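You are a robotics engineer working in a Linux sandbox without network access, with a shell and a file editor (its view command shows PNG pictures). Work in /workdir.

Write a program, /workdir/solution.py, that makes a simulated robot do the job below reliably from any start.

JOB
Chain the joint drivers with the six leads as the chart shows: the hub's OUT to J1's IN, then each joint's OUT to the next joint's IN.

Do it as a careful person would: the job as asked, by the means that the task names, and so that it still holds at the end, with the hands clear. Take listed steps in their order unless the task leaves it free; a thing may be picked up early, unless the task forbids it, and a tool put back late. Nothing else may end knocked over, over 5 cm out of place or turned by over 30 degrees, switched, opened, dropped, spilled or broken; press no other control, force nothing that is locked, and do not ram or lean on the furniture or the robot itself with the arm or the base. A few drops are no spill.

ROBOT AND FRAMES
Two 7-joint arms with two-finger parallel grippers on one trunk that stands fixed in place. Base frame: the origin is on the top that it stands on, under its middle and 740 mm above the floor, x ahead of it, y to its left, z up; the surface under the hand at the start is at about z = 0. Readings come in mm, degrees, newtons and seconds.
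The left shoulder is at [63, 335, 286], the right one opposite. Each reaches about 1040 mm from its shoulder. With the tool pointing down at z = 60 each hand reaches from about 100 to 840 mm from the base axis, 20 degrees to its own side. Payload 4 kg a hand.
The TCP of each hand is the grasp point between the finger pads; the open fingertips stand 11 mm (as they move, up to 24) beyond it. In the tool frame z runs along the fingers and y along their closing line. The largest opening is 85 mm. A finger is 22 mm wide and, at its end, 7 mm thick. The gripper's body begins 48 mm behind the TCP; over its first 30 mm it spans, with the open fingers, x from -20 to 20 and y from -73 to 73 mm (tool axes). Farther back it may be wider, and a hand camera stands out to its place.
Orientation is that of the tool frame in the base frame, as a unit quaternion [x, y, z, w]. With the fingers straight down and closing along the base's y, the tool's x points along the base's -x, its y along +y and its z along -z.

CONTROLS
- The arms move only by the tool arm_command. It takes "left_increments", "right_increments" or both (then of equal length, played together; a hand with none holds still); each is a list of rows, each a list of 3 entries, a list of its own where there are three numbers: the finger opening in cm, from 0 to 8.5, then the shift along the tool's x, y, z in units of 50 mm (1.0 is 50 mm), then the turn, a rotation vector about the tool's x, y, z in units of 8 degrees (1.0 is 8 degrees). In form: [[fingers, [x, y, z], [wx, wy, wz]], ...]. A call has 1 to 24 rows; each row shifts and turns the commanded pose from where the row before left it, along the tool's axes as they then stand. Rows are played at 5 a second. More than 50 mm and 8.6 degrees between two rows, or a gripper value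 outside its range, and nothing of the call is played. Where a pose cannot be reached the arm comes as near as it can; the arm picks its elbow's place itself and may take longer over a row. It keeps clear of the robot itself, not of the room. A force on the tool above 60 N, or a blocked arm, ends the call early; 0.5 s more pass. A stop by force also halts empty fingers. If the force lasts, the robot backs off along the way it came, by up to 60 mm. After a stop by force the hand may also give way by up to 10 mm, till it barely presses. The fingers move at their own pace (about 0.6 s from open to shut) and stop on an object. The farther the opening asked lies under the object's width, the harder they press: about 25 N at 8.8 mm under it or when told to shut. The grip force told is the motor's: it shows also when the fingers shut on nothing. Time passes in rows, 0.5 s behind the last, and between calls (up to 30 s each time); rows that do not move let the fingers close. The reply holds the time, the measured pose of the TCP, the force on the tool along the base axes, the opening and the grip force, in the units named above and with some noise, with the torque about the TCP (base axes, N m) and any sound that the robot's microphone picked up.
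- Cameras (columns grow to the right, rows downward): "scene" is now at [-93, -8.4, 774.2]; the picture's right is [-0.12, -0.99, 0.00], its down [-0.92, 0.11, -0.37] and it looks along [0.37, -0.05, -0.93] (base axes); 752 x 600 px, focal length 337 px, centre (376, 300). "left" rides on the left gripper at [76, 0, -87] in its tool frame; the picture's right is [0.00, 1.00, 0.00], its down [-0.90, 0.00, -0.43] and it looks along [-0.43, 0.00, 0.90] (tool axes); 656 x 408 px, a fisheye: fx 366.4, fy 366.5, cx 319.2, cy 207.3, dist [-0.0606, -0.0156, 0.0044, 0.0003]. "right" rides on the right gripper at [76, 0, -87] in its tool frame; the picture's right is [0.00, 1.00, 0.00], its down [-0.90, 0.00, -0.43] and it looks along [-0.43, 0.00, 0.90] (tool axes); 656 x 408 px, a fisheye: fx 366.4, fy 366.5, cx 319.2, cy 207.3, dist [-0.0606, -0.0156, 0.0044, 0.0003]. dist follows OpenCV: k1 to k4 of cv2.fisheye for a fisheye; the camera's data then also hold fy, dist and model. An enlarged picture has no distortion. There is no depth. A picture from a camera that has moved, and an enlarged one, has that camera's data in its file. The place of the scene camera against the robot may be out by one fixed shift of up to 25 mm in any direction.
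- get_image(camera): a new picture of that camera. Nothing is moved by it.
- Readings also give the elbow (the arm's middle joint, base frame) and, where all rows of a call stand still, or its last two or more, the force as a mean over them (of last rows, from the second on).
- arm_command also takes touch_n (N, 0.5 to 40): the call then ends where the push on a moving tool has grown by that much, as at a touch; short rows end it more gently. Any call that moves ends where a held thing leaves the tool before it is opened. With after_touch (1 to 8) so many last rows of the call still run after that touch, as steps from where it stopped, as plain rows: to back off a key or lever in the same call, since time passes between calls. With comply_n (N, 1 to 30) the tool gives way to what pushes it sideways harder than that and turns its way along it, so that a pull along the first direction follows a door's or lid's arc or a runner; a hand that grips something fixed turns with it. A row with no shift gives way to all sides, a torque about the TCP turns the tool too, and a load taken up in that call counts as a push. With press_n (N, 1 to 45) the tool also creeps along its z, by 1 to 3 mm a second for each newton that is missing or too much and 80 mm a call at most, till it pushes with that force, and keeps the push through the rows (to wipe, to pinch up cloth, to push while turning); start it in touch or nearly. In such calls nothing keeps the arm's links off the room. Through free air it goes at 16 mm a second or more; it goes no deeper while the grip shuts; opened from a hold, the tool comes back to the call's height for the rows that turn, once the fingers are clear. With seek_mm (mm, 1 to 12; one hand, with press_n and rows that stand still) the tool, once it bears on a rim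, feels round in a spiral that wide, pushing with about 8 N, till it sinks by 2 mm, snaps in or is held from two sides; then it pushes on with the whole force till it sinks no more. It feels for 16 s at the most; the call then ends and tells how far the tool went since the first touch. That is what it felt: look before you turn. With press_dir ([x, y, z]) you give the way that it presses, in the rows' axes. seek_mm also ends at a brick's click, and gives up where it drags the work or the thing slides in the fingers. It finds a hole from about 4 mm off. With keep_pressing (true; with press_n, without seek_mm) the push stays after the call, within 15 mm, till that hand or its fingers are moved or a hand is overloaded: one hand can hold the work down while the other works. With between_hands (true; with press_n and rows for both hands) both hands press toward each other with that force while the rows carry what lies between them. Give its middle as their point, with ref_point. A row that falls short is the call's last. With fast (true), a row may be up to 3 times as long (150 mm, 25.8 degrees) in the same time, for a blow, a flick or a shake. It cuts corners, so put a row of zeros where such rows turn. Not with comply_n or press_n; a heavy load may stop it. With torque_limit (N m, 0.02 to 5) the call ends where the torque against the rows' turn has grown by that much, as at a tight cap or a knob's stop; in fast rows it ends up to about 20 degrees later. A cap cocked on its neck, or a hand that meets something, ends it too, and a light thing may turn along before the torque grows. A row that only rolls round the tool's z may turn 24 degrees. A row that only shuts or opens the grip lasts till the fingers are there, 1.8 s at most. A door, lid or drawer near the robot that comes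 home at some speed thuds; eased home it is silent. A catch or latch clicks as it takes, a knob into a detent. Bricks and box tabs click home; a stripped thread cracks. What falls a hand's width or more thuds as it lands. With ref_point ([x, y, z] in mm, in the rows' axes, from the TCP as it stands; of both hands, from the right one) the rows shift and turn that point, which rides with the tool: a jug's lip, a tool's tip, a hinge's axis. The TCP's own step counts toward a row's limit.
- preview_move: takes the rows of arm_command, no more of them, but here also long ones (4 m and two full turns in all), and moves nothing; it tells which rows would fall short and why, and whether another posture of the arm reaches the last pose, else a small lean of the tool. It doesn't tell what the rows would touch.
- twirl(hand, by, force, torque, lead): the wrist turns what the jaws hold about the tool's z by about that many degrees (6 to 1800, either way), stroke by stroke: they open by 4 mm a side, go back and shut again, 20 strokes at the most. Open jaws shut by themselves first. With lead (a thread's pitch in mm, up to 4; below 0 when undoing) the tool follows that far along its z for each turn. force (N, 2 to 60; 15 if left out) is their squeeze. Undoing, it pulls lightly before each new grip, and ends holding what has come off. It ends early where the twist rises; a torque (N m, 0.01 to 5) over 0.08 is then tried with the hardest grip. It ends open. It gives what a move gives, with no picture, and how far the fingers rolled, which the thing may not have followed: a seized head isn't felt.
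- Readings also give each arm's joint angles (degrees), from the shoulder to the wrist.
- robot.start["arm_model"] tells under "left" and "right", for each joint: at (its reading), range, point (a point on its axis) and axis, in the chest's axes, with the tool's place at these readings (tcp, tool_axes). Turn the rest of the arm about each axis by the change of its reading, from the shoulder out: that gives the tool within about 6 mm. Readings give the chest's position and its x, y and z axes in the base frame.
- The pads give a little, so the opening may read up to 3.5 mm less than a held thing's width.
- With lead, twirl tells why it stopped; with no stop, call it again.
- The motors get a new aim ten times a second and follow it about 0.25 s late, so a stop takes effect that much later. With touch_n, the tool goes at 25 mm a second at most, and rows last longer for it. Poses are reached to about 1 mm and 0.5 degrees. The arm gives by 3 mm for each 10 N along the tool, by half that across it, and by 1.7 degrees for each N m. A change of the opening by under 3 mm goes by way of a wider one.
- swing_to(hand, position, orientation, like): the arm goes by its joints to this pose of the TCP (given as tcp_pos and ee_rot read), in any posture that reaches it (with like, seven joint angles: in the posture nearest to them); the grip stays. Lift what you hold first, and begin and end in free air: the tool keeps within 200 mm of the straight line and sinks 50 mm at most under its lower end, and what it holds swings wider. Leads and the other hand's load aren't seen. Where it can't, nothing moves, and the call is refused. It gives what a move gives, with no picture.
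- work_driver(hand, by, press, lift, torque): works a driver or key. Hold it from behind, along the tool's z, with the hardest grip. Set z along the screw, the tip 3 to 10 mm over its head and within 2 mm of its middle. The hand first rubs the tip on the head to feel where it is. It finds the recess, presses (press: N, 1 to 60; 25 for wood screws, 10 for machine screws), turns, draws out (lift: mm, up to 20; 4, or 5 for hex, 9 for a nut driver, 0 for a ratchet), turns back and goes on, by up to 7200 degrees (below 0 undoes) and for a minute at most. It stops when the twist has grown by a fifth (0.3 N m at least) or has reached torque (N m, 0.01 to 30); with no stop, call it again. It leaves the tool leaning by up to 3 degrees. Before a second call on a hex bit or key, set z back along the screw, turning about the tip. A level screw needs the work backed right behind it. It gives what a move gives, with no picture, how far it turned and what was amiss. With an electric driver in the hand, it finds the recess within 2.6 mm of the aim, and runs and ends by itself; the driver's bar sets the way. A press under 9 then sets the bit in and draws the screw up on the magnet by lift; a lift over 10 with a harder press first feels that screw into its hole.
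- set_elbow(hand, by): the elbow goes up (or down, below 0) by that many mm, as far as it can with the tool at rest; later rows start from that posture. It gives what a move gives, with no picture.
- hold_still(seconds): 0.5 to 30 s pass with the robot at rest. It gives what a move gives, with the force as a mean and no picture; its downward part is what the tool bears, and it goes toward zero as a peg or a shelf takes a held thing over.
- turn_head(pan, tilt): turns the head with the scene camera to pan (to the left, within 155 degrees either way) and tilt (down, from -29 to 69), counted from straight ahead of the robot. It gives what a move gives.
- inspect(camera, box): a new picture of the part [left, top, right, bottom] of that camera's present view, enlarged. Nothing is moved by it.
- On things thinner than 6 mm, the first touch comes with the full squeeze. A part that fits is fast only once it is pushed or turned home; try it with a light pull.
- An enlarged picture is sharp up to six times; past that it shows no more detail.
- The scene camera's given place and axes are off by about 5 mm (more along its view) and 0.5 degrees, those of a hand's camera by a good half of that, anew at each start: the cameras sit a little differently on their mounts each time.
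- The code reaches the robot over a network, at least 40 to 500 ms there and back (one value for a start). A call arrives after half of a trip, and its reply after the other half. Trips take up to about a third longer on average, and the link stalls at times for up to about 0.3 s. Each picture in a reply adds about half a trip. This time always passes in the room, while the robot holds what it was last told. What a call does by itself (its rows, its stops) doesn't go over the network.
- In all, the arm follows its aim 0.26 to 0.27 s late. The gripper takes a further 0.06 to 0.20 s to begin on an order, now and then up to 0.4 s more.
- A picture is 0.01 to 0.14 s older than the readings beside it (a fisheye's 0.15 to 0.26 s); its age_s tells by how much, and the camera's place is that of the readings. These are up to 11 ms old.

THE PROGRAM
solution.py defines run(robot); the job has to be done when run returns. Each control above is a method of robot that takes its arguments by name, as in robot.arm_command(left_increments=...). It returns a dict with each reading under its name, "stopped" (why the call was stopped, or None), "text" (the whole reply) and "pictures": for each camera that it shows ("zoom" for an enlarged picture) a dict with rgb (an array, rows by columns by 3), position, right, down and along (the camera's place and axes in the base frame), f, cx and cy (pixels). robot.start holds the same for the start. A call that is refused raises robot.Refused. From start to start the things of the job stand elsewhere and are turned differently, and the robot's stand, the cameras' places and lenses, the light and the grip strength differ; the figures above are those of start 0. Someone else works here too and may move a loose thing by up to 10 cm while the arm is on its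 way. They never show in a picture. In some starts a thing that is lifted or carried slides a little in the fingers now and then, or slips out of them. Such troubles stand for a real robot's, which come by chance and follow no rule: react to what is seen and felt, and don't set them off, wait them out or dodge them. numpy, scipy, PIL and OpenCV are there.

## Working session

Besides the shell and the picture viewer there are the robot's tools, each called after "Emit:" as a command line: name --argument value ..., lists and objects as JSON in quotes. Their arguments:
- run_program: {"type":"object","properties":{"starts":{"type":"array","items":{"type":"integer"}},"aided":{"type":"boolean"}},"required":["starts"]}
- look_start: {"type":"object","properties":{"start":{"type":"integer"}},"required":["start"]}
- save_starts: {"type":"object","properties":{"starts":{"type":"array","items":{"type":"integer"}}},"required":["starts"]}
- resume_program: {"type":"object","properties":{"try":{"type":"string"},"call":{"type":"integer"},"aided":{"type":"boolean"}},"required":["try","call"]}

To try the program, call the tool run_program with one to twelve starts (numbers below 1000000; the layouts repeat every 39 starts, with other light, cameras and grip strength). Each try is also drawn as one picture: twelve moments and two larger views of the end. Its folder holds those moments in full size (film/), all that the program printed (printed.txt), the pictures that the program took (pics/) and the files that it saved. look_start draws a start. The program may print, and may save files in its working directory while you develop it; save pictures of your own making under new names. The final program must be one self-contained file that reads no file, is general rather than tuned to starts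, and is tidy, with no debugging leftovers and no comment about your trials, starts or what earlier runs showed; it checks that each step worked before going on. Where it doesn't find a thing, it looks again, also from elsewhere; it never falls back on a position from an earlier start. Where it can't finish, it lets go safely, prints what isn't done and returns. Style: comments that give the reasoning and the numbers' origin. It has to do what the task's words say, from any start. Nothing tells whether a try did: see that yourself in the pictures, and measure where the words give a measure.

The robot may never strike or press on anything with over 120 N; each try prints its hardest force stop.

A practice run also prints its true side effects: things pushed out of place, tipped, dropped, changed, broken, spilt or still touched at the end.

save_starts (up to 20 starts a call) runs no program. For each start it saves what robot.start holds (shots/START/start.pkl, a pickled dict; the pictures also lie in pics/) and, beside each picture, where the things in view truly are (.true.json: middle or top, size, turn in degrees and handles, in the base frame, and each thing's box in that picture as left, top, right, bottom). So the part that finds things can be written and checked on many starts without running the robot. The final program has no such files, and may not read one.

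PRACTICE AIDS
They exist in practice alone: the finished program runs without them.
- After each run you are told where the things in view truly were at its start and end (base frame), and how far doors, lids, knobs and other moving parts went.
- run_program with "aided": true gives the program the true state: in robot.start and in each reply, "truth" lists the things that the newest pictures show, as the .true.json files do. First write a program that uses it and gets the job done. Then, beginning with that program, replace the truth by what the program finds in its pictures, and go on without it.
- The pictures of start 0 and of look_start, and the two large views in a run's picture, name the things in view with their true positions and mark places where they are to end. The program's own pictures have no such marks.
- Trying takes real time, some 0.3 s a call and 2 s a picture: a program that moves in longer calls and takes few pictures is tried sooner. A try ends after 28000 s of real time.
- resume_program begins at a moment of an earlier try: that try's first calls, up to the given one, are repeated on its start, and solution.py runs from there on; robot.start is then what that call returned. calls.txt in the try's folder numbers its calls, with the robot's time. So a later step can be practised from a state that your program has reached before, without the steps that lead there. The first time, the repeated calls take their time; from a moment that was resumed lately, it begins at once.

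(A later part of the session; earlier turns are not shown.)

```bash
cd /workdir && cat src/p1_head.py src/p2_see.py
```

```text
"""Chain the joint drivers: HUB OUT to J1 IN, then each joint's OUT to the next one's IN.

The scene camera reads the labels on the boxes. The hand cameras measure the sockets and
the plugs. Each plug is gripped from above, carried over the leads that are already in,
and pushed into its socket until it snaps. Lengths are in mm, angles in degrees, and
places in the base frame, whose z = 0 is the bench.
"""
from collections import namedtuple
from itertools import chain, combinations, dropwhile, product

import cv2
import numpy as np
from scipy.optimize import linear_sum_assignment
from scipy.spatial.transform import Rotation

# The chart, top to bottom. A socket is (box, port).
BOXES = ["HUB", "J1", "J2", "J3", "J4", "J5", "J6"]
LINKS = [((a, "OUT"), (b, "IN")) for a, b in zip(BOXES, BOXES[1:])]

# The boxes, as measured in the hand cameras' pictures. IN lies left of a driver's middle
# and OUT right of it; the hub's one socket is in its middle.
BOX_PITCH, BOX_TOP = 86.0, 68.0
SOCKET_Z, SOCKET_ASIDE = 40.0, 18.0
SOCKET_SIZE = (14.0, 11.0)
LABEL_BEHIND_FACE = 42.0

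# A plug, measured likewise. Its origin is the middle of the body's front, which meets the
# box when the plug is home. x points out through the metal nose. Each part is
# (rear x, front x, rear half width, front half width, rear half height, front half height).
NOSE = (0.0, 12.0, 6.0, 6.0, 4.5, 4.5)
BODY = (-24.0, 0.0, 7.4, 7.4, 6.2, 6.2)
BOOT = (-34.0, -24.0, 2.8, 4.4, 2.0, 3.0)
TAIL = (-42.0, -34.0, 2.0, 2.0, 1.0, 1.0)
LYING_Z, REAR = 6.7, 24

# The gripper: half a finger's width, how far the tips stand beyond the TCP when the fingers
# are nearly shut, and where the camera sees the seam between the shut pads end.
PAD_HALF, TIP, SEAM_END = 11.0, 23.5, 21.5
# The hand camera's given place in tool axes, and its line of sight to that end.
CAMERA = np.array([76.0, 0.0, -87.0])
SIGHT = (PAD_HALF, 0.0, SEAM_END) - CAMERA
# Wide enough to pass a plug with 3.5 mm to spare, narrow enough to fit between two sockets' plugs.
OPENING = 22.0

# The head's mast stands on the origin: a round foot, a flat bracket that juts out over the
# bench (two opposite corners), and the pole. The arms stand on round feet too.
FOOT_RADIUS, MAST_RADIUS = 50.0, 28.0
BRACKET = ((-30.0, -34.0, 88.0), (76.0, 34.0, 107.0))
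FEET = ((0.0, 0.0, 0.0), (60.0, 330.0, 0.0), (60.0, -330.0, 0.0))

# Colours as (log red/green, log blue/green), less the same for the bench's wood, which
# takes out brightness and colour cast. Each runs from its palest look to its deepest.
COLOURS = {
    "wood": ((-0.01, 0.02), (0.14, -0.11)),
    "orange": ((0.33, -0.35), (1.00, -1.20)),
    "red": ((0.38, 0.20), (1.30, 0.10)),
    "white": ((-0.12, 0.20), (-0.24, 0.36)),
    "blue": ((-0.42, 0.58), (-0.85, 1.10)),
    "yellow": ((-0.10, -0.30), (-0.05, -1.30)),
    "green": ((-0.45, -0.03), (-1.20, -0.45)),
    "purple": ((0.10, 0.65), (0.40, 1.20)),
}
LEADS = [name for name in COLOURS if name not in ("wood", "orange")]

# The print on the boxes' tops, 2 mm to a character: HUB, J, and the digits 1 to 6.
FONT = """
###..###.###..###.#######. .....###. .###. ..#####.. .#####.. ...#####. ########. ..####..
###..###.###..###.######## .....###. ####. .#######. #######. ..######. ########. .######.
###..###.###..###.###..### .....###. ####. .#######. ######## ..######. ########. ########
###..###.###..###.###..### .....###. ####. ####.#### ###..### ..######. ###...... ###..###
###..###.###..###.###..### .....###. ####. ####.#### ##...### ..######. ###...... ###..##.
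###..###.###..###.###..### .....###. .###. ####.#### ....#### .#######. #######.. ###.....
########.###..###.#######. .....###. .###. .....###. ...####. .###.###. ########. ######..
########.###..###.######.. .....###. .###. .....###. ...####. .##..###. ####.###. #######.
########.###..###.#######. .....###. .###. ....####. ...##### .##..###. .#...###. ########
###..###.###..###.###..### ###..###. .###. ...####.. ....#### ###..###. .....###. ###..###
###..###.###..###.###..### ###..###. .###. ...###... ###..### ###..###. ###..###. ###..###
###..###.###..###.###..### ###..###. .###. ..###.... ###..### ######### ###..###. ###..###
###..###.###..###.###..### ###..###. .###. .####.... ###..### ######### ###..###. ###..###
###..###.########.######## ########. .###. .####.... ######## ######### ########. ########
###..###.########.######## .#######. .###. ######### #######. .....###. ########. #######.
###..###..######..#######. .######.. .###. ######### .######. .....###. .######.. .######.
"""

Plug = namedtuple("Plug", "colour x y z heading score")


def link_of(socket):
    return next(link for link in LINKS if socket in link)


def turn(axis, degrees):
    return Rotation.from_euler(axis, degrees, degrees=True).as_matrix()


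def wrap(degrees):
    return (degrees + 180.0) % 360.0 - 180.0


def place(plug):
    return np.array([plug.x, plug.y, plug.z])


# ---------------------------------------------------------------------------- seeing

class Picture:
    """One picture with its camera; shift corrects the camera's given place."""

    def __init__(self, data, shift=(0.0, 0.0, 0.0)):
        self.data = data
        self.rgb = np.asarray(data["rgb"])
        self.eye = np.asarray(data["position"], float) + shift
        self.axes = np.array([data["right"], data["down"], data["along"]], float)

    def pixel(self, points):
        d = self.data
        x, y, z = np.moveaxis((np.asarray(points, float) - self.eye) @ self.axes.T, -1, 0)
        if d.get("dist") is None:
            scale = 1.0 / np.maximum(z, 1e-6)
        else:
            radius = np.maximum(np.hypot(x, y), 1e-9)
            angle = np.minimum(np.arctan2(radius, z), 1.3)
            scale = angle * np.polyval([*d["dist"][::-1], 1.0], angle ** 2) / radius
        return np.stack([d["cx"] + d["f"] * x * scale,
                         d["cy"] + (d.get("fy") or d["f"]) * y * scale], -1)

    def sample(self, points):
        """The colours at a grid of points, and which of the points the picture shows."""
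        uv = self.pixel(points).astype(np.float32)
        rgb = cv2.remap(self.rgb, uv[..., 0], uv[..., 1], cv2.INTER_LINEAR)
        height, width = self.rgb.shape[:2]
        seen = (uv >= 1).all(-1) & (uv[..., 0] < width - 2) & (uv[..., 1] < height - 2)
        return rgb.astype(np.float32), seen & rgb.any(-1)


class Plan:
    """A picture redrawn from straight above on a level plane: ahead is up, left is left."""

    def __init__(self, picture, middle, size, step, yaw=0.0):
        self.eye, self.step = picture.eye, step
        self.ahead, self.left = turn("z", yaw).T[:2]
        self.corner = np.asarray(middle, float) + (size[0] * self.ahead + size[1] * self.left) / 2
        rows, columns = np.mgrid[:int(size[0] / step) + 1, :int(size[1] / step) + 1]
        self.points = self.point(columns, rows)
        self.rgb, self.seen = picture.sample(self.points)

    def point(self, column, row):
        return self.corner - self.step * (np.multiply.outer(row, self.ahead)
                                          + np.multiply.outer(column, self.left))

    def cell(self, points):
        """Where points at any height show in the plan, as (column, row)."""
        rays = np.asarray(points, float) - self.eye
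        on_plane = self.eye + rays * ((self.corner[2] - self.eye[2]) / rays[..., 2:])
        return (self.corner - on_plane) @ np.array([self.left, self.ahead]).T / self.step

    def hide(self, points):
        """Leave out what lies within the outline of these points."""
        mask = np.zeros(self.seen.shape, np.uint8)
        cv2.fillConvexPoly(mask, cv2.convexHull(self.cell(points).round().astype(np.int32)), 1)
        self.seen &= mask == 0


def tint(rgb):
    """Two colour ratios and the brightness, as logarithms; the 6 calms the grain in the dark."""
    log = np.log(rgb + 6.0)
    return np.stack([log[..., 0] - log[..., 1], log[..., 2] - log[..., 1], log.mean(-1)], -1)


def wood_tint(picture, row):
    """The tint of the bench, which fills most of the strip in front of the boxes."""
    plan = Plan(picture, row.point(-120.0, 0.0, 0.0), (200, 700), 3.0, row.yaw)
    values = tint(plan.rgb[plan.seen])
    brownish = (values[:, 0] > 0.05) & (values[:, 0] < 0.4) & (values[:, 1] < -0.08)
    return np.median(values[brownish] if brownish.sum() > 50 else values, axis=0)


def colour_shares(rgb, seen, wood):
    """For each colour, how surely each sample shows it (0 to 1)."""
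    values = (tint(rgb) - wood).astype(np.float32)
    distances = []
    for pale, deep in np.array(list(COLOURS.values()), np.float32):
        offset, span = values[..., :2] - pale, deep - pale
        along = np.clip(offset @ span / (span @ span), 0, 1)
        distances.append(((offset - along[..., None] * span) ** 2).sum(-1))
    weights = np.exp((np.min(distances, axis=0) - distances) / (2 * 0.07 ** 2))
    shares = dict(zip(COLOURS, weights / weights.sum(0) * seen))
    # The fingers, the mast and the hub are as colourless as the white lead, but far darker.
    shares["white"] = shares["white"] * np.clip((values[..., 2] + 0.7) / 0.3, 0, 1)
    return shares


class Row:
    """The row of boxes: the middle of its front on the bench, its yaw, its labels from the left."""

    def __init__(self, middle, yaw, labels):
        self.middle, self.yaw, self.labels = np.array([*middle[:2], 0.0]), yaw, labels
        self.ahead = turn("z", yaw)[:, 0]

    def point(self, ahead, left, z):
        return self.middle + turn("z", self.yaw) @ [ahead, left, z]

    def local(self, point):
        return (np.asarray(point) - self.middle) @ turn("z", self.yaw)

    def aside(self, socket):
        box, port = socket
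        offset = 0.0 if box == "HUB" else SOCKET_ASIDE if port == "IN" else -SOCKET_ASIDE
        return (3 - self.labels.index(box)) * BOX_PITCH + offset

    def seated(self, socket, colour=None):
        """A plug as it sits when it is home in this socket."""
        return Plug(colour, *self.point(0.0, self.aside(socket), SOCKET_Z), self.yaw, 1.0)


def label_templates():
    lines = [line.split() for line in FONT.strip().splitlines()]
    hub, letter, *digits = [np.array([[c == "#" for c in line] for line in glyph], np.float32)
                            for glyph in zip(*lines)]
    # The hub's print is light on dark, the drivers' is dark on orange.
    images = [hub] + [1 - np.hstack([letter, digit]) for digit in digits]
    templates = []
    for image in images:
        margin = 30 - image.shape[1]
        image = np.pad(np.kron(image, np.ones((2, 2), np.float32)), ((1, 1), (margin, margin)),
                       constant_values=float(image is not hub))
        templates.append(cv2.GaussianBlur(image, (0, 0), 1.0))
    return templates


def read_row(picture):
    """Find the seven labels in a scene picture. Returns a rough Row, or None."""
    templates = label_templates()
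    for yaw in (0, 8, -8, 16, -16, 24, -24):
        plan = Plan(picture, (320.0, -50.0, BOX_TOP), (400, 1100), 1.0, yaw)
        red = plan.rgb[..., 0] * plan.seen
        matches = np.array([cv2.matchTemplate(red, t, cv2.TM_CCOEFF_NORMED) for t in templates])
        best, spots, scores = matches.max(0), [], []
        for _ in BOXES:
            r, c = np.unravel_index(best.argmax(), best.shape)
            spots.append(plan.point(c + 29.5, r + 16.5))
            scores.append(matches[:, max(r - 3, 0):r + 4, max(c - 5, 0):c + 6].max((1, 2)))
            best[max(r - 30, 0):r + 31, max(c - 55, 0):c + 56] = -1
        order = np.argsort(-np.array(spots) @ plan.left)
        spots, scores = np.array(spots)[order], np.array(scores)[order]
        # Each label occurs once, which settles look-alikes such as 5 and 6.
        slots, names = linear_sum_assignment(-scores)
        stride, middle = np.polyfit(3 - np.arange(7), spots, 1)
        astray = spots - middle - np.outer(3 - np.arange(7), stride)
        if (scores[slots, names].min() > 0.6 and np.abs(astray).max() < 6
                and abs(np.linalg.norm(stride) - BOX_PITCH) < 6):
            yaw = np.degrees(np.arctan2(-stride[0], stride[1]))
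            return Row(middle - LABEL_BEHIND_FACE * turn("z", yaw)[:, 0], yaw,
                       [BOXES[n] for n in names])
    return None


def mount_error(picture, tcp, axes):
    """How far a hand camera really is from its given place, in tool axes, or None.

    The shut fingers show as two grey strips with a dark seam 2 mm wide between them.
    The seam's end is a known point of the tool, so what it seems to be off is the camera's.
    """
    y, z = np.meshgrid(np.arange(-16, 16, 0.1), SEAM_END + np.arange(-28, 20, 0.1))
    rgb, _ = picture.sample(tcp + np.stack([np.full_like(y, PAD_HALF), y, z], -1) @ axes.T)
    light = tint(rgb)[..., 2]
    strip = cv2.blur(light, (41, 1))
    contrast = np.minimum(np.roll(strip, 31, 1), np.roll(strip, -31, 1)) - cv2.blur(light, (19, 1))
    column = 55 + contrast[:200, 55:-55].mean(0).argmax()
    level = np.median(contrast[:200, column])
    if level < 0.2:
        return None
    end = np.cumsum(np.clip(contrast[:, column], 0, level) - level / 2).argmax()
    error = np.array([0.0, -y[0, column], SEAM_END - z[end, 0]])
    # One point tells nothing about a shift along the line of sight.
    return error - SIGHT * (error @ SIGHT) / (SIGHT @ SIGHT)


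def find_sockets(picture, row):
    """The drivers' sockets in a picture taken from above the row, as {socket: place}.

    They show as dark rectangles on orange. The whole pattern is first slid over the
    picture, since the rough row may be 35 mm out; then each rectangle is centred.
    """
    here = row.local(picture.eye)
    plan = Plan(picture, row.point(0.0, here[1], SOCKET_Z), (120, 340), 0.25, row.yaw)
    light = np.log(plan.rgb[..., 0] + 6.0)
    slope = -here[0] / (here[2] - SOCKET_Z)
    size = (np.array([SOCKET_SIZE[0], SOCKET_SIZE[1] * slope]) / plan.step).astype(int) | 1
    inside = cv2.blur(light, tuple(size))
    sides = [np.roll(cv2.blur(light, box), sign * shift, axis) for sign in (-1, 1)
             for box, shift, axis in (((9, size[1]), size[0] // 2 + 8, 1), ((size[0], 5), size[1] // 2 + 5, 0))]
    darker = np.clip(np.min(sides, axis=0) - inside, 0, 1.5) * plan.seen
    sockets = [(box, port) for box in BOXES[1:] for port in ("IN", "OUT")
               if abs(row.aside((box, port)) - here[1]) < 120]
    if len(sockets) < 2:
        return {}
    cells = [plan.cell(place(row.seated(s))).round().astype(int) for s in sockets]
    reach, wide = int(40 / plan.step), cv2.dilate(darker, np.ones((9, 9)))
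    votes = sum(wide[r - reach:r + reach + 1, c - reach:c + reach + 1] for c, r in cells)
    slide = np.array(np.unravel_index(votes.argmax(), votes.shape))[::-1] - reach
    found = {}
    for socket, (c, r) in zip(sockets, cells + slide):
        patch = darker[r - 14:r + 15, c - 14:c + 15]
        if patch.max() > 0.3:
            rows, columns = np.nonzero(patch > 0.85 * patch.max())
            found[socket] = plan.point(c - 14 + columns.mean(), r - 14 + rows.mean())
    return found


def height_error(pictures, row):
    """How much higher than given the camera was for these pictures of the row: the boxes then look too narrow."""
    errors = []
    for picture in pictures:
        found = find_sockets(picture, row)
        errors += [(picture.eye[2] - SOCKET_Z) * (abs(row.aside(a) - row.aside(b)) / np.linalg.norm(found[a] - found[b]) - 1)
                   for a, b in combinations(found, 2) if a[0] != b[0]]
    return np.clip(np.median(errors), -12, 12) if len(errors) > 3 else 0.0


def fit_row(row, sightings):
    """The row laid through (socket, place) pairs, or None if they are too few or over a third of them disagree."""
    for _ in range(len(sightings) // 3 if len(sightings) >= 8 else 0):
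        asides = np.array([row.aside(socket) for socket, _ in sightings])
        places = np.array([point[:2] for _, point in sightings])
        stride = np.polyfit(asides, places, 1)[0]
        stride /= np.linalg.norm(stride)
        middles = places - np.outer(asides, stride)
        astray = np.linalg.norm(middles - np.median(middles, axis=0), axis=1)
        if astray.max() < 2.5:
            return Row(middles.mean(0), np.degrees(np.arctan2(-stride[0], stride[1])), row.labels)
        del sightings[astray.argmax()]
    return None


def corners(part):
    rear, front, rear_w, front_w, rear_h, front_h = part
    return np.array([(x, side * w, up * h) for x, w, h in ((rear, rear_w, rear_h), (front, front_w, front_h))
                     for side in (-1, 1) for up in (-1, 1)])


def on_plug(plug, points):
    """Points given in the plug's axes, in the base frame."""
    c, s = np.cos(np.radians(plug.heading)), np.sin(np.radians(plug.heading))
    return np.asarray(points, float) @ [[c, s, 0], [-s, c, 0], [0, 0, 1]] + place(plug)


def drawn_out(plug, mm):
    x, y, _ = on_plug(plug, [-mm, 0.0, 0.0])
    return plug._replace(x=x, y=y)


def body_middle(plug):
    return on_plug(plug, [-12.0, 0.0, 0.0])


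def gap(plug, other):
    return float(np.linalg.norm((body_middle(plug) - body_middle(other))[:2]))


class PlugFinder:
    """Lays the outline of a plug, as the camera would see it, over the colours of a plan."""

    PARTS = np.array([corners(part) for part in (NOSE, BODY, BOOT, TAIL)])
    HALO = corners((-24.0, 4.0, 12.5, 12.5, 6.5, 6.5))

    def __init__(self, plan, wood):
        self.plan = plan
        self.shares = colour_shares(plan.rgb, plan.seen, wood)

    def outline(self, plug, shapes):
        """Masks of the shapes in a window round the plug, and that window."""
        cells = self.plan.cell(on_plug(plug, shapes))
        limit = self.plan.seen.shape[::-1]
        low = np.clip(np.floor(cells.min((0, 1))).astype(int) - 1, 0, np.subtract(limit, 1))
        high = np.clip(np.ceil(cells.max((0, 1))).astype(int) + 2, low + 1, limit)
        masks = []
        for shape in cells:
            # Drawn three times as fine and shrunk, so that the fit moves by less than a cell.
            fine = np.zeros(3 * (high - low)[::-1], np.uint8)
            hull = cv2.convexHull(np.round((shape - low) * 48 + 16).astype(np.int32))
            cv2.fillConvexPoly(fine, hull, 255, shift=4)
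            masks.append(cv2.resize(fine, tuple(high - low), interpolation=cv2.INTER_AREA)
                         .astype(np.float32) / 255)
        return masks, np.s_[low[1]:high[1], low[0]:high[0]]

    def evidence(self, plug):
        """Square mm that speak for this pose: lead colour on the body, bare metal on the nose."""
        (nose, *rest), window = self.outline(plug, self.PARTS)
        coloured = np.max(rest, axis=0)
        own, wood, metal = (self.shares[name][window] for name in (plug.colour, "wood", "white"))
        nose_fit = metal - wood - (own if plug.colour != "white" else 0)
        total = (coloured * (own - wood)).sum() + 0.7 * (nose * (1 - coloured) * nose_fit).sum()
        return total * self.plan.step ** 2

    def refine(self, plug, finest):
        """Nudge the plug forward, sideways and round its middle while the evidence grows."""
        best, stride = self.evidence(plug), 2.0
        while stride >= finest:
            moved = False
            for forward, left, swing in ((1, 0, 0), (0, 1, 0), (0, 0, 1)):
                for size in (stride, -stride):
                    # 3 degrees round the body's middle, 12 mm back, are 0.63 mm at the origin.
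                    x, y, _ = on_plug(plug, [forward * size, (left + 0.63 * swing) * size, 0])
                    trial = plug._replace(x=x, y=y, heading=wrap(plug.heading + 3 * swing * size))
                    value = self.evidence(trial)
                    if value > best:
                        plug, best, moved = trial, value, True
                        break
            if not moved:
                stride /= 2
        return plug

    def rate(self, plug):
        """The plug with its score: 1 if its colour fills body and boot and the bench surrounds it."""
        (nose, body, boot, _, halo), window = self.outline(plug, np.vstack([self.PARTS, [self.HALO]]))
        own, wood = self.shares[plug.colour][window], self.shares["wood"][window]
        others = sum(self.shares[name][window] for name in LEADS if name != plug.colour)
        if plug.colour != "white":
            # A plug may lie partly under the robot, whose own pale parts could pass for a white one.
            others = others + 0.7 * ~self.plan.seen[window]

        def mean(mask, values):
            return (mask * values).sum() / max(mask.sum(), 1.0)

        # A cable across the body hides a quarter of it at most, so most of it has to show the colour.
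        rim = halo * (1 - np.max([nose, body, boot], axis=0))
        return plug._replace(score=float(
            mean(body, own) * (1 + mean(body, others)) - mean(rim, 1 - wood - others)
            - 0.25 * mean(nose * (1 - body), wood) - 0.3 * mean(boot * (1 - body), 1 - own - others)))

    def find(self, colour, finest=0.5):
        """All plugs of this colour that lie on the plan's plane, the surest first."""
        plan, own = self.plan, self.shares[colour]
        # A body fills a 12 mm square, which no cable does, but not a 40 mm one.
        small, large = (cv2.blur(own, (int(mm / plan.step) | 1,) * 2) for mm in (12, 40))
        thick = np.where(large < 0.62, small, 0)
        found = []
        for _ in range(10):
            r, c = np.unravel_index(thick.argmax(), thick.shape)
            if thick[r, c] < 0.55:
                break
            cv2.circle(thick, (int(c), int(r)), int(14 / plan.step), 0, -1)
            guesses = [Plug(colour, *(plan.point(c, r) + ahead * turn("z", heading)[:, 0]), heading, 0.0)
                       for heading in range(-180, 180, 20) for ahead in (6, 12, 18)]
            # The two ends look much alike, above all on the white plug, so both ways round are fitted.
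            first = max(guesses, key=self.evidence)
            second = max((g for g in guesses if abs(wrap(g.heading - first.heading)) > 120), key=self.evidence)
            found.append(self.rate(max((self.refine(g, finest) for g in (first, second)), key=self.evidence)))
        plugs = []
        for plug in sorted(found, key=lambda p: -p.score):
            if plug.score > 0.45 and all(gap(plug, other) > 14 for other in plugs):
                plugs.append(plug)
        return plugs

    def proud(self, home):
        """How far a plug stands out from its home in a socket, or None if it isn't there."""
        def fit(mm, colours):
            masks, window = self.outline(drawn_out(home, mm), self.PARTS[1:3])
            mask = np.max(masks, axis=0)
            return sum((mask * self.shares[name][window]).sum() for name in colours) / mask.sum()

        out = max(np.arange(-3, 14, 0.5), key=lambda mm: fit(mm, [home.colour]))
        # Another lead may lie over it.
        return float(out) if fit(out, [home.colour]) > 0.3 and fit(out, LEADS) > 0.55 else None

    def follow(self, plug):
        """Follow the cable from a plug's boot. Returns its course, 5 mm to a step, and where it shows."""
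        own = self.shares[plug.colour]
        # Where another lead lies over it, it most likely runs on beneath that one.
        either = own + 0.3 * sum(self.shares[name] for name in LEADS if name != plug.colour)
        course, shows, heading = [on_plug(plug, [-30.0, 0.0, 2.0 - LYING_Z])], [False], plug.heading
        bends = np.arange(-40, 41, 4)
        while len(course) < 26:
            ways = -np.array([turn("z", heading + bend)[:, 0] for bend in bends])
            cells = self.plan.cell(course[-1] + np.arange(3, 14)[:, None, None] * ways).astype(np.float32)
            values = cv2.remap(either, cells[..., 0], cells[..., 1], cv2.INTER_LINEAR).mean(0)
            best = (cv2.blur(values, (1, 5)).ravel() - np.abs(bends) / 400).argmax()
            if values[best] < 0.15:
                break
            heading += bends[best]
            course.append(course[-1] + 5 * ways[best])
            shows.append(values[best] > 0.55)
        return np.array(course), shows


class Clutter:
    """What lies round one plug, apart from that plug and its own stretch of cable.

    The cable of a lead that is plugged in hangs up to 42 mm over the bench. Caught between the
    fingers it hooks on the pads and tears its plug out, so it counts for much more than a loose one.
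    """

    def __init__(self, finder, plug, spans):
        self.finder, self.plug, plan = finder, plug, finder.plan
        self.course, self.shows = finder.follow(plug)
        # The plug's outline is taken 2 mm wide all round, for its blurred edge.
        swollen = np.array([corners(np.add(part, (-2, 2, 2, 2, 0, 0))) for part in (NOSE, BODY, BOOT)])
        parts, window = finder.outline(plug, swollen)
        nose, itself = np.zeros((2, *plan.seen.shape), np.uint8)
        nose[window], itself[window] = parts[0] > 0.5, np.max(parts, axis=0) > 0.5
        cv2.polylines(itself, [plan.cell(self.course).round().astype(np.int32)], False, 1, round(9 / plan.step))

        def wider_than(mm, layer):
            return cv2.morphologyEx(layer.astype(np.uint8), cv2.MORPH_OPEN, np.ones((round(mm / plan.step),) * 2)) > 0

        self.loose, self.hanging = np.zeros((2, *plan.seen.shape), bool)
        for name in LEADS:
            # The nose is as colourless as the white lead.
            shows = (finder.shares[name] > 0.6) & ((itself if name == plug.colour else nose * (name == "white")) == 0)
            # A colour fringe is thinner than a cable's 4 mm, a patch of glare wider than a plug's 15.
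            shows = wider_than(2, shows) & ~wider_than(30, shows)
            low, high = spans.get(name, (0, 0))
            hangs = (plan.points[..., 1] > low) & (plan.points[..., 1] < high)
            self.hanging |= shows & hangs
            self.loose |= shows & ~hangs
        self.plugs = wider_than(9, self.loose | self.hanging)

    def holds(self):
        """(handle, back) for each place to grip: the body, the nose, and the cable every 10 mm.

        On the cable, the handle is where the plug would lie if the cable ran straight on from there.
        """
        holds = [(self.plug, back) for back in (14, 17, 20, REAR, 3, -12)]
        for i in range(3, len(self.course) - 2, 2):
            if all(self.shows[i - 1:i + 1]):
                dx, dy, _ = self.course[i - 2] - self.course[i + 2]
                handle = Plug(self.plug.colour, *self.course[i, :2], LYING_Z, np.degrees(np.arctan2(dy, dx)), 0.0)
                holds.append((drawn_out(handle, -30 - 5 * i), 30 + 5 * i))
        return holds

    def area(self, layer, points):
        """Square mm of a layer that show within the outline of these points."""
        (mask,), window = self.finder.outline(Plug(None, 0.0, 0.0, 0.0, 0.0, 0.0), np.array([points]))
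        return float((mask * layer[window]).sum()) * self.finder.plan.step ** 2

    def in_the_way(self, handle, grip, goal=None):
        """The cost of what the fingers meet as they come down for this grip and then slide to the goal."""
        def space(half_width, top):
            lean = np.tan(np.radians(grip.pitch))
            box = [(x - grip.back + lean * z, y, z - LYING_Z)
                   for x in (-13, 13) for y in (-half_width, half_width) for z in (4, top)]
            return np.vstack([on_plug(end, box) for end in (handle, goal or handle)])

        # On the body the tips pass over loose cables beside it; on the cable they would pinch them.
        inner = grip.opening / 2
        return (min(self.area(self.hanging, space(inner + 5, 42)), 80) / 2.5
                + self.area(self.loose, space(inner + 4 if grip.on_cable else 7, 12)) / 8
                + self.area(self.plugs, space(inner + 9, 12)) / 5)

    def covers(self, plug, back):
        """Square mm of other leads that lie over the plug ahead of fingers that grip this far back."""
        box = [(x, y, z) for x in (max(11 - back, BOOT[0]), 12) for y in (-10, 10) for z in (0, 30)]
        flat = np.multiply(box, (1, 0.6, 0.2))
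        return self.area(self.hanging, on_plug(plug, box)) + self.area(self.loose, on_plug(plug, flat))

    def crossed(self, spot):
        """Square mm of hanging cable in a strip from the plug to this spot."""
        return self.area(self.hanging, np.vstack([on_plug(p, corners(BODY)) for p in (self.plug, spot)]))

    def crowding(self, spot):
        """The cost of picking the plug up again from this spot."""
        unseen = self.area(~self.finder.plan.seen, on_plug(spot, corners((-34, 12, 12, 12, 0, 0))))
        near = self.area(self.loose | self.hanging, on_plug(spot, corners((-40, 14, 26, 26, 0, 0))))
        return self.in_the_way(spot, Grip(17, 0, False)) + self.covers(spot, 17) / 10 + near / 100 + unseen / 200
```

```bash
cd /workdir && cat src/p3_arm.py
```

```text
# ---------------------------------------------------------------------------- moving

class GaveUp(Exception):
    """The job can't go on; the message says why."""


# With all angles zero the fingers point down and close along y. Pitch leans the wrist ahead.
Pose = namedtuple("Pose", "point yaw pitch roll", defaults=[0.0])
DOWN = np.diag([-1.0, 1.0, -1.0])


def tool_axes(pose):
    return turn("ZXY", [pose.yaw, pose.roll, pose.pitch]) @ DOWN


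def pose_of(point, axes):
    yaw, roll, pitch = Rotation.from_matrix(axes @ DOWN).as_euler("ZXY", degrees=True)
    return Pose(point, yaw, pitch, roll)


def pivoted(pose, plug, axis, degrees):
    """The pose turned about one of a plug's axes through the tip of its nose."""
    own, tip = turn("z", plug.heading), on_plug(plug, [NOSE[1], 0.0, 0.0])
    matrix = own @ turn(axis, degrees) @ own.T
    return pose_of(tip + matrix @ (pose.point - tip), matrix @ tool_axes(pose))


def shifted(pose, by):
    return pose._replace(point=np.add(pose.point, by))


def drawn_back(pose, mm):
    return shifted(pose, -mm * tool_axes(pose)[:, 2])


class Arm:
    """One arm with its gripper and camera.

    Rows count from the commanded pose, not the measured one, so that pose is kept as the aim.
    """

    def __init__(self, job, hand):
        self.job, self.hand = job, hand
        self.side = 1 if hand == "left" else -1
        self.opening = 85.0
        self.camera_error = np.zeros(3)
        self.aim = self.point, self.axes
        model = job.robot.start["arm_model"][hand]
        joints = np.array(model["point"], float)
        self.shoulder = joints[1] + job.robot.start["chest position"]
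        self.wrist_length = np.linalg.norm(model["tcp"] - joints[5])

    def reading(self, name):
        return np.array(self.job.readings[f"{self.hand}_{name}"], float)

    @property
    def point(self):
        return self.reading("tcp_pos")

    @property
    def axes(self):
        return Rotation.from_quat(self.reading("ee_rot")).as_matrix()

    @property
    def width(self):
        return float(self.reading("grip_width"))

    @property
    def pose(self):
        return pose_of(*self.aim)

    def unwound(self, yaw):
        """The last joint can't pass its stop, which lies a quarter turn toward the other arm."""
        return wrap(yaw - 90 * self.side) + 90 * self.side

    def may_reach(self, pose, margin=0.0):
        """A first sieve, by what the robot's previews allow.

        The elbow's range leaves 250 to 731 mm from shoulder to wrist. The camera has to stay
        100 mm from the other arm's first axis, the gripper and the wrist 117 mm.
        """
        wrist, *parts = pose.point + np.array(
            [(0, 0, -self.wrist_length), (54, 0, -122), (0, 0, -106), (0, 0, -250)]) @ tool_axes(pose).T
        room = np.linalg.norm((parts - self.shoulder * (1, -1, 1))[:, :2], axis=1) - (100, 117, 117)
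        return 250 + margin < np.linalg.norm(wrist - self.shoulder) < 731 - margin and room.min() > margin

    def steps(self, path, step, swing):
        """Poses along straight lines from the aim through the path, at most so many mm and degrees apart."""
        for start, goal in zip([self.pose, *path], path):
            a, b = (np.array([*p.point, self.unwound(p.yaw), p.pitch, p.roll]) for p in (start, goal))
            count = int(max(np.linalg.norm(b[:3] - a[:3]) / step, np.linalg.norm(b[3:] - a[3:]) / swing)) + 1
            for between in np.linspace(a, b, count + 1)[1:]:
                yield Pose(between[:3], *between[3:])

    def rows(self, path, step, swing):
        rows, (point, axes) = [], self.aim
        for pose in self.steps(path, step, swing):
            twist = Rotation.from_matrix(axes.T @ tool_axes(pose)).as_rotvec(degrees=True)
            rows.append([self.opening / 10, ((pose.point - point) @ axes / 50).tolist(), (twist / 8).tolist()])
            point, axes = pose.point, tool_axes(pose)
        return rows

    def still(self, count):
        return [[self.opening / 10, [0.0] * 3, [0.0] * 3]] * count

    def play(self, rows, **options):
        """Play rows, 24 to a call. False if something stopped them."""
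        for first in range(0, len(rows), 24):
            if self.job.call("arm_command", **{f"{self.hand}_increments": rows[first:first + 24]},
                             **options)["stopped"]:
                self.aim = self.point, self.axes
                return False
        return True

    def allows(self, *path):
        """Whether the path is clear of the room, which the robot doesn't know, and within its reach."""
        if not all(is_clear(pose, self.job.row) for pose in self.steps(path, 25, 20)):
            return False
        rows = self.rows(path, 2000, 100)
        return "fall short" not in self.job.robot.preview_move(**{f"{self.hand}_increments": rows})["text"]

    def route(self, *path):
        """The poses to pass on the way to a path, or None if there is no way.

        Close to the mast or the other arm the hand has no room to turn, so it may have to go by the middle.
        """
        middle = (240, self.side * np.clip(self.side * path[0].point[1], -170, 60), 170)
        for way in ([], [self.pose._replace(point=middle), path[0]._replace(point=middle)]):
            if self.allows(*way, *path):
                return way
        return None

    def go(self, *path, step=35, **options):
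        """Move through the poses. True if the hand got to the last one."""
        point, axes = np.array(path[-1].point, float), tool_axes(path[-1])

        def arrived():
            # Poses are reached to 1 mm and 0.5 degrees.
            twist = np.degrees(Rotation.from_matrix(self.axes.T @ axes).magnitude())
            return np.linalg.norm(self.point - point) < 1.8 and twist < 1.2

        for _ in range(2):
            if not self.play(self.rows(path, step, 7) + self.still(1), **options):
                return False
            if arrived() or self.play(self.still(1)) and arrived():
                self.aim = point, axes
                return True
            # The hand isn't just late: the aim has gone astray.
            self.aim, path = (self.point, self.axes), path[-1:]
        return np.linalg.norm(self.point - point) < 4

    def press(self, direction, newtons, seconds, path=(), **options):
        """Creep along a direction of the base frame till the hand pushes with this force, then ease off.

        The push is kept up while the hand goes through the path.
        """
        way = (direction @ self.axes).tolist()
        self.play(self.still(round(5 * seconds)) + self.rows(path, 4, 2), press_n=newtons, press_dir=way, **options)
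        # The arm is springy: at 22 N its aim lies 15 mm beyond the hand, and would stay there.
        self.play(self.still(6), press_n=1.5, press_dir=way)
        self.aim = self.point, self.axes

    def fingers(self, opening):
        self.opening = opening
        self.play(self.still(4))

    def rise(self, z):
        if self.point[2] < z - 5:
            self.go(shifted(self.pose, [0, 0, z - self.point[2]]))

    def swing(self, pose, like):
        """Change posture in free air. False if the robot refuses."""
        try:
            self.job.call("swing_to", hand=self.hand, position=[float(v) for v in pose.point], like=like,
                          orientation=Rotation.from_matrix(tool_axes(pose)).as_quat().tolist())
        except self.job.robot.Refused:
            return False
        self.aim = self.point, self.axes
        return np.linalg.norm(self.point - pose.point) < 20

    def park(self):
        """Out to the arm's own side, clear of the other arm and of the scene camera's view."""
        # A swing may sink by 50 mm, and the chart is 270 mm tall. It bulges toward the wall
        # behind the chart, unless the hand is first drawn in as close to the shoulder as it will end.
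        self.rise(200)
        outward = (self.point - self.shoulder) * (1, 1, 0)
        x, y, _ = self.shoulder + outward * 370 / np.linalg.norm(outward)
        self.go(Pose((max(x, 230), y, 380), 0, 0))
        return any(self.swing(Pose((x, 600 * self.side, 380), 90 * self.side, 0), [-45, 10, 0, 80, 0, 90, 135])
                   for x in (330, 260, 400))

    def unpark(self):
        """In front of the trunk, elbow up."""
        return any(self.swing(Pose((x, 0, 340), 0, 0), [60, 10, 0, 100, 0, 70, 120]) for x in (230, 280))

    def picture(self, around=None, size=120):
        """A picture from the hand's camera, whole or enlarged round a point."""
        picture = Picture(self.job.robot.get_image(camera=self.hand)["pictures"][self.hand], self.axes @ self.camera_error)
        return picture if around is None else self.job.enlarge(self.hand, picture, [around], size / 2)

    def calibrate(self):
        """Correct the camera's place by the look of the shut fingers; another place gives another background."""
        self.opening = 0.0
        for y in (0, -60, 60):
            self.go(Pose((200, y, 240), 0, 0))
            self.fingers(0.0)
            error = mount_error(self.picture(self.point + self.axes @ [PAD_HALF, 0, 5]), self.point, self.axes)
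            if error is not None and np.linalg.norm(error) < 10:
                self.camera_error += error
                return

    def finger_outlines(self):
        """For each finger, points round its pad and round its links."""
        inner = self.width / 2
        pad = [(x, y, z) for x in (-13, 13) for y in (inner - 2, inner + 16) for z in (TIP + 2, -30)]
        links = [(x, y, z) for x in (-22, 22) for y in (inner - 6, inner + 45) for z in (-13, -50)]
        return [self.point + np.multiply(part, (1, side, 1)) @ self.axes.T
                for part in (pad, links) for side in (-1, 1)]


def hand_points():
    """Points some 10 mm apart on the hand's outline, in tool axes."""
    # Pads, finger links, the gripper's body and the wrist as (half x, half y, z).
    sections = np.array([(11, 20, TIP), (11, 27, 15), (11, 27, -9), (19.5, 40, -14.5), (20, 60, -48),
                         (45, 60, -78), (45, 45, -130), (48, 48, -200), (48, 48, -360)])
    steps = np.linspace(-1, 1, 7)
    square = np.array([(a, b, 1) for a in steps for b in steps if 1 in (abs(a), abs(b))])
    rings = np.linspace(sections[:-1], sections[1:], 4).reshape(-1, 1, 3) * square
    camera = np.mgrid[50:101:12.5, -28:29:14, -112:-71:20].reshape(3, -1).T
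    return np.vstack([rings.reshape(-1, 3), camera])


def is_clear(pose, row, seated=(), opening=OPENING, outline=hand_points()):
    """Whether the hand there stays off the bench, the mast, the boxes, their plugs and the chart."""
    points = pose.point + outline @ tool_axes(pose).T
    x, y, z = points.T
    ahead, left, _ = row.local(points).T
    low, high = np.array(BRACKET)
    hits = [z < 0.5,
            np.hypot(x, y) < np.where(z < high[2], FOOT_RADIUS, MAST_RADIUS) + 5,
            ((points > low - 5) & (points < high + 5)).all(1),
            # The boxes stand on a flat rail, which juts out at both ends.
            (ahead > -0.5) & (ahead < 65) & (np.abs(left) < np.where(z < 12, 325, 305)) & (z < BOX_TOP + 1),
            # The chart stands 124 mm behind the boxes' fronts and leans back.
            (ahead > 110 + 0.45 * z) & (z < 290)]
    beside_plugs = (ahead > BOOT[0]) & (np.abs(z - SOCKET_Z) < 8)
    hits += [beside_plugs & (np.abs(left - row.aside(socket)) < 8 + (opening - OPENING) / 2) for socket in seated]
    return not np.any(hits)


class Grip(namedtuple("Grip", "back pitch reverse roll wide high", defaults=[0, False, 0.0])):
    """A way to hold a plug.

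    back: how far behind its origin the fingertips close. pitch: how far the wrist leans toward its nose.
    reverse: whether the hand's camera is ahead of the fingers. roll: how far the wrist leans to the right.
    wide: whether the fingers come wide open. high: by how much they were kept from coming all the way down.
    """

    @property
    def on_body(self):
        return 8 < self.back < 25

    @property
    def on_cable(self):
        return self.back > 25

    @property
    def level(self):
        """A plug tilts to fit the pads, so it is upright again once the hand's sideways lean is undone."""
        return self._replace(roll=0)

    @property
    def opening(self):
        # A plug's place is known to about 3 mm, so the narrow opening is for where there is no more room.
        return (11.0 if self.on_cable else OPENING) + 10 * self.wide

    @property
    def awkwardness(self):
        return (abs(self.pitch) / 10 + abs(self.roll) + 3 * self.reverse + 1.5 * (not self.wide)
                + self.on_body * (self.back - 14) / 6)

    def pose(self, plug):
        # Upright tips stop 5 mm over the bench and so pass over a 4 mm cable that lies there.
        # A leaning pad dips with one corner; the cable itself needs lower tips.
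        dip = np.sin(np.radians(np.abs([self.pitch, self.roll]))) @ (PAD_HALF, OPENING / 2 + 7)
        height = max(1.5 if self.on_cable else 5.0, 2.0 + dip)
        if self.back == REAR and 10 < self.pitch < 25:
            # Held this high, the plug can go home while the leaning fingers' links pass over the box's edge.
            height = 0.45 * self.pitch
        tips = on_plug(plug, [-self.back, 0.0, height + self.high - LYING_Z])
        way = -1 if self.reverse else 1
        return drawn_back(Pose(tips, plug.heading + 180 * self.reverse, way * self.pitch, way * self.roll), TIP)


# The grips that may suit a socket, the easiest first.
PUSHING_GRIPS = sorted((Grip(back, pitch, reverse) for back in (14, 17, REAR) for pitch in (0, 10, -10, 15, 22)
                        for reverse in (False, True)), key=lambda grip: grip.awkwardness)
```

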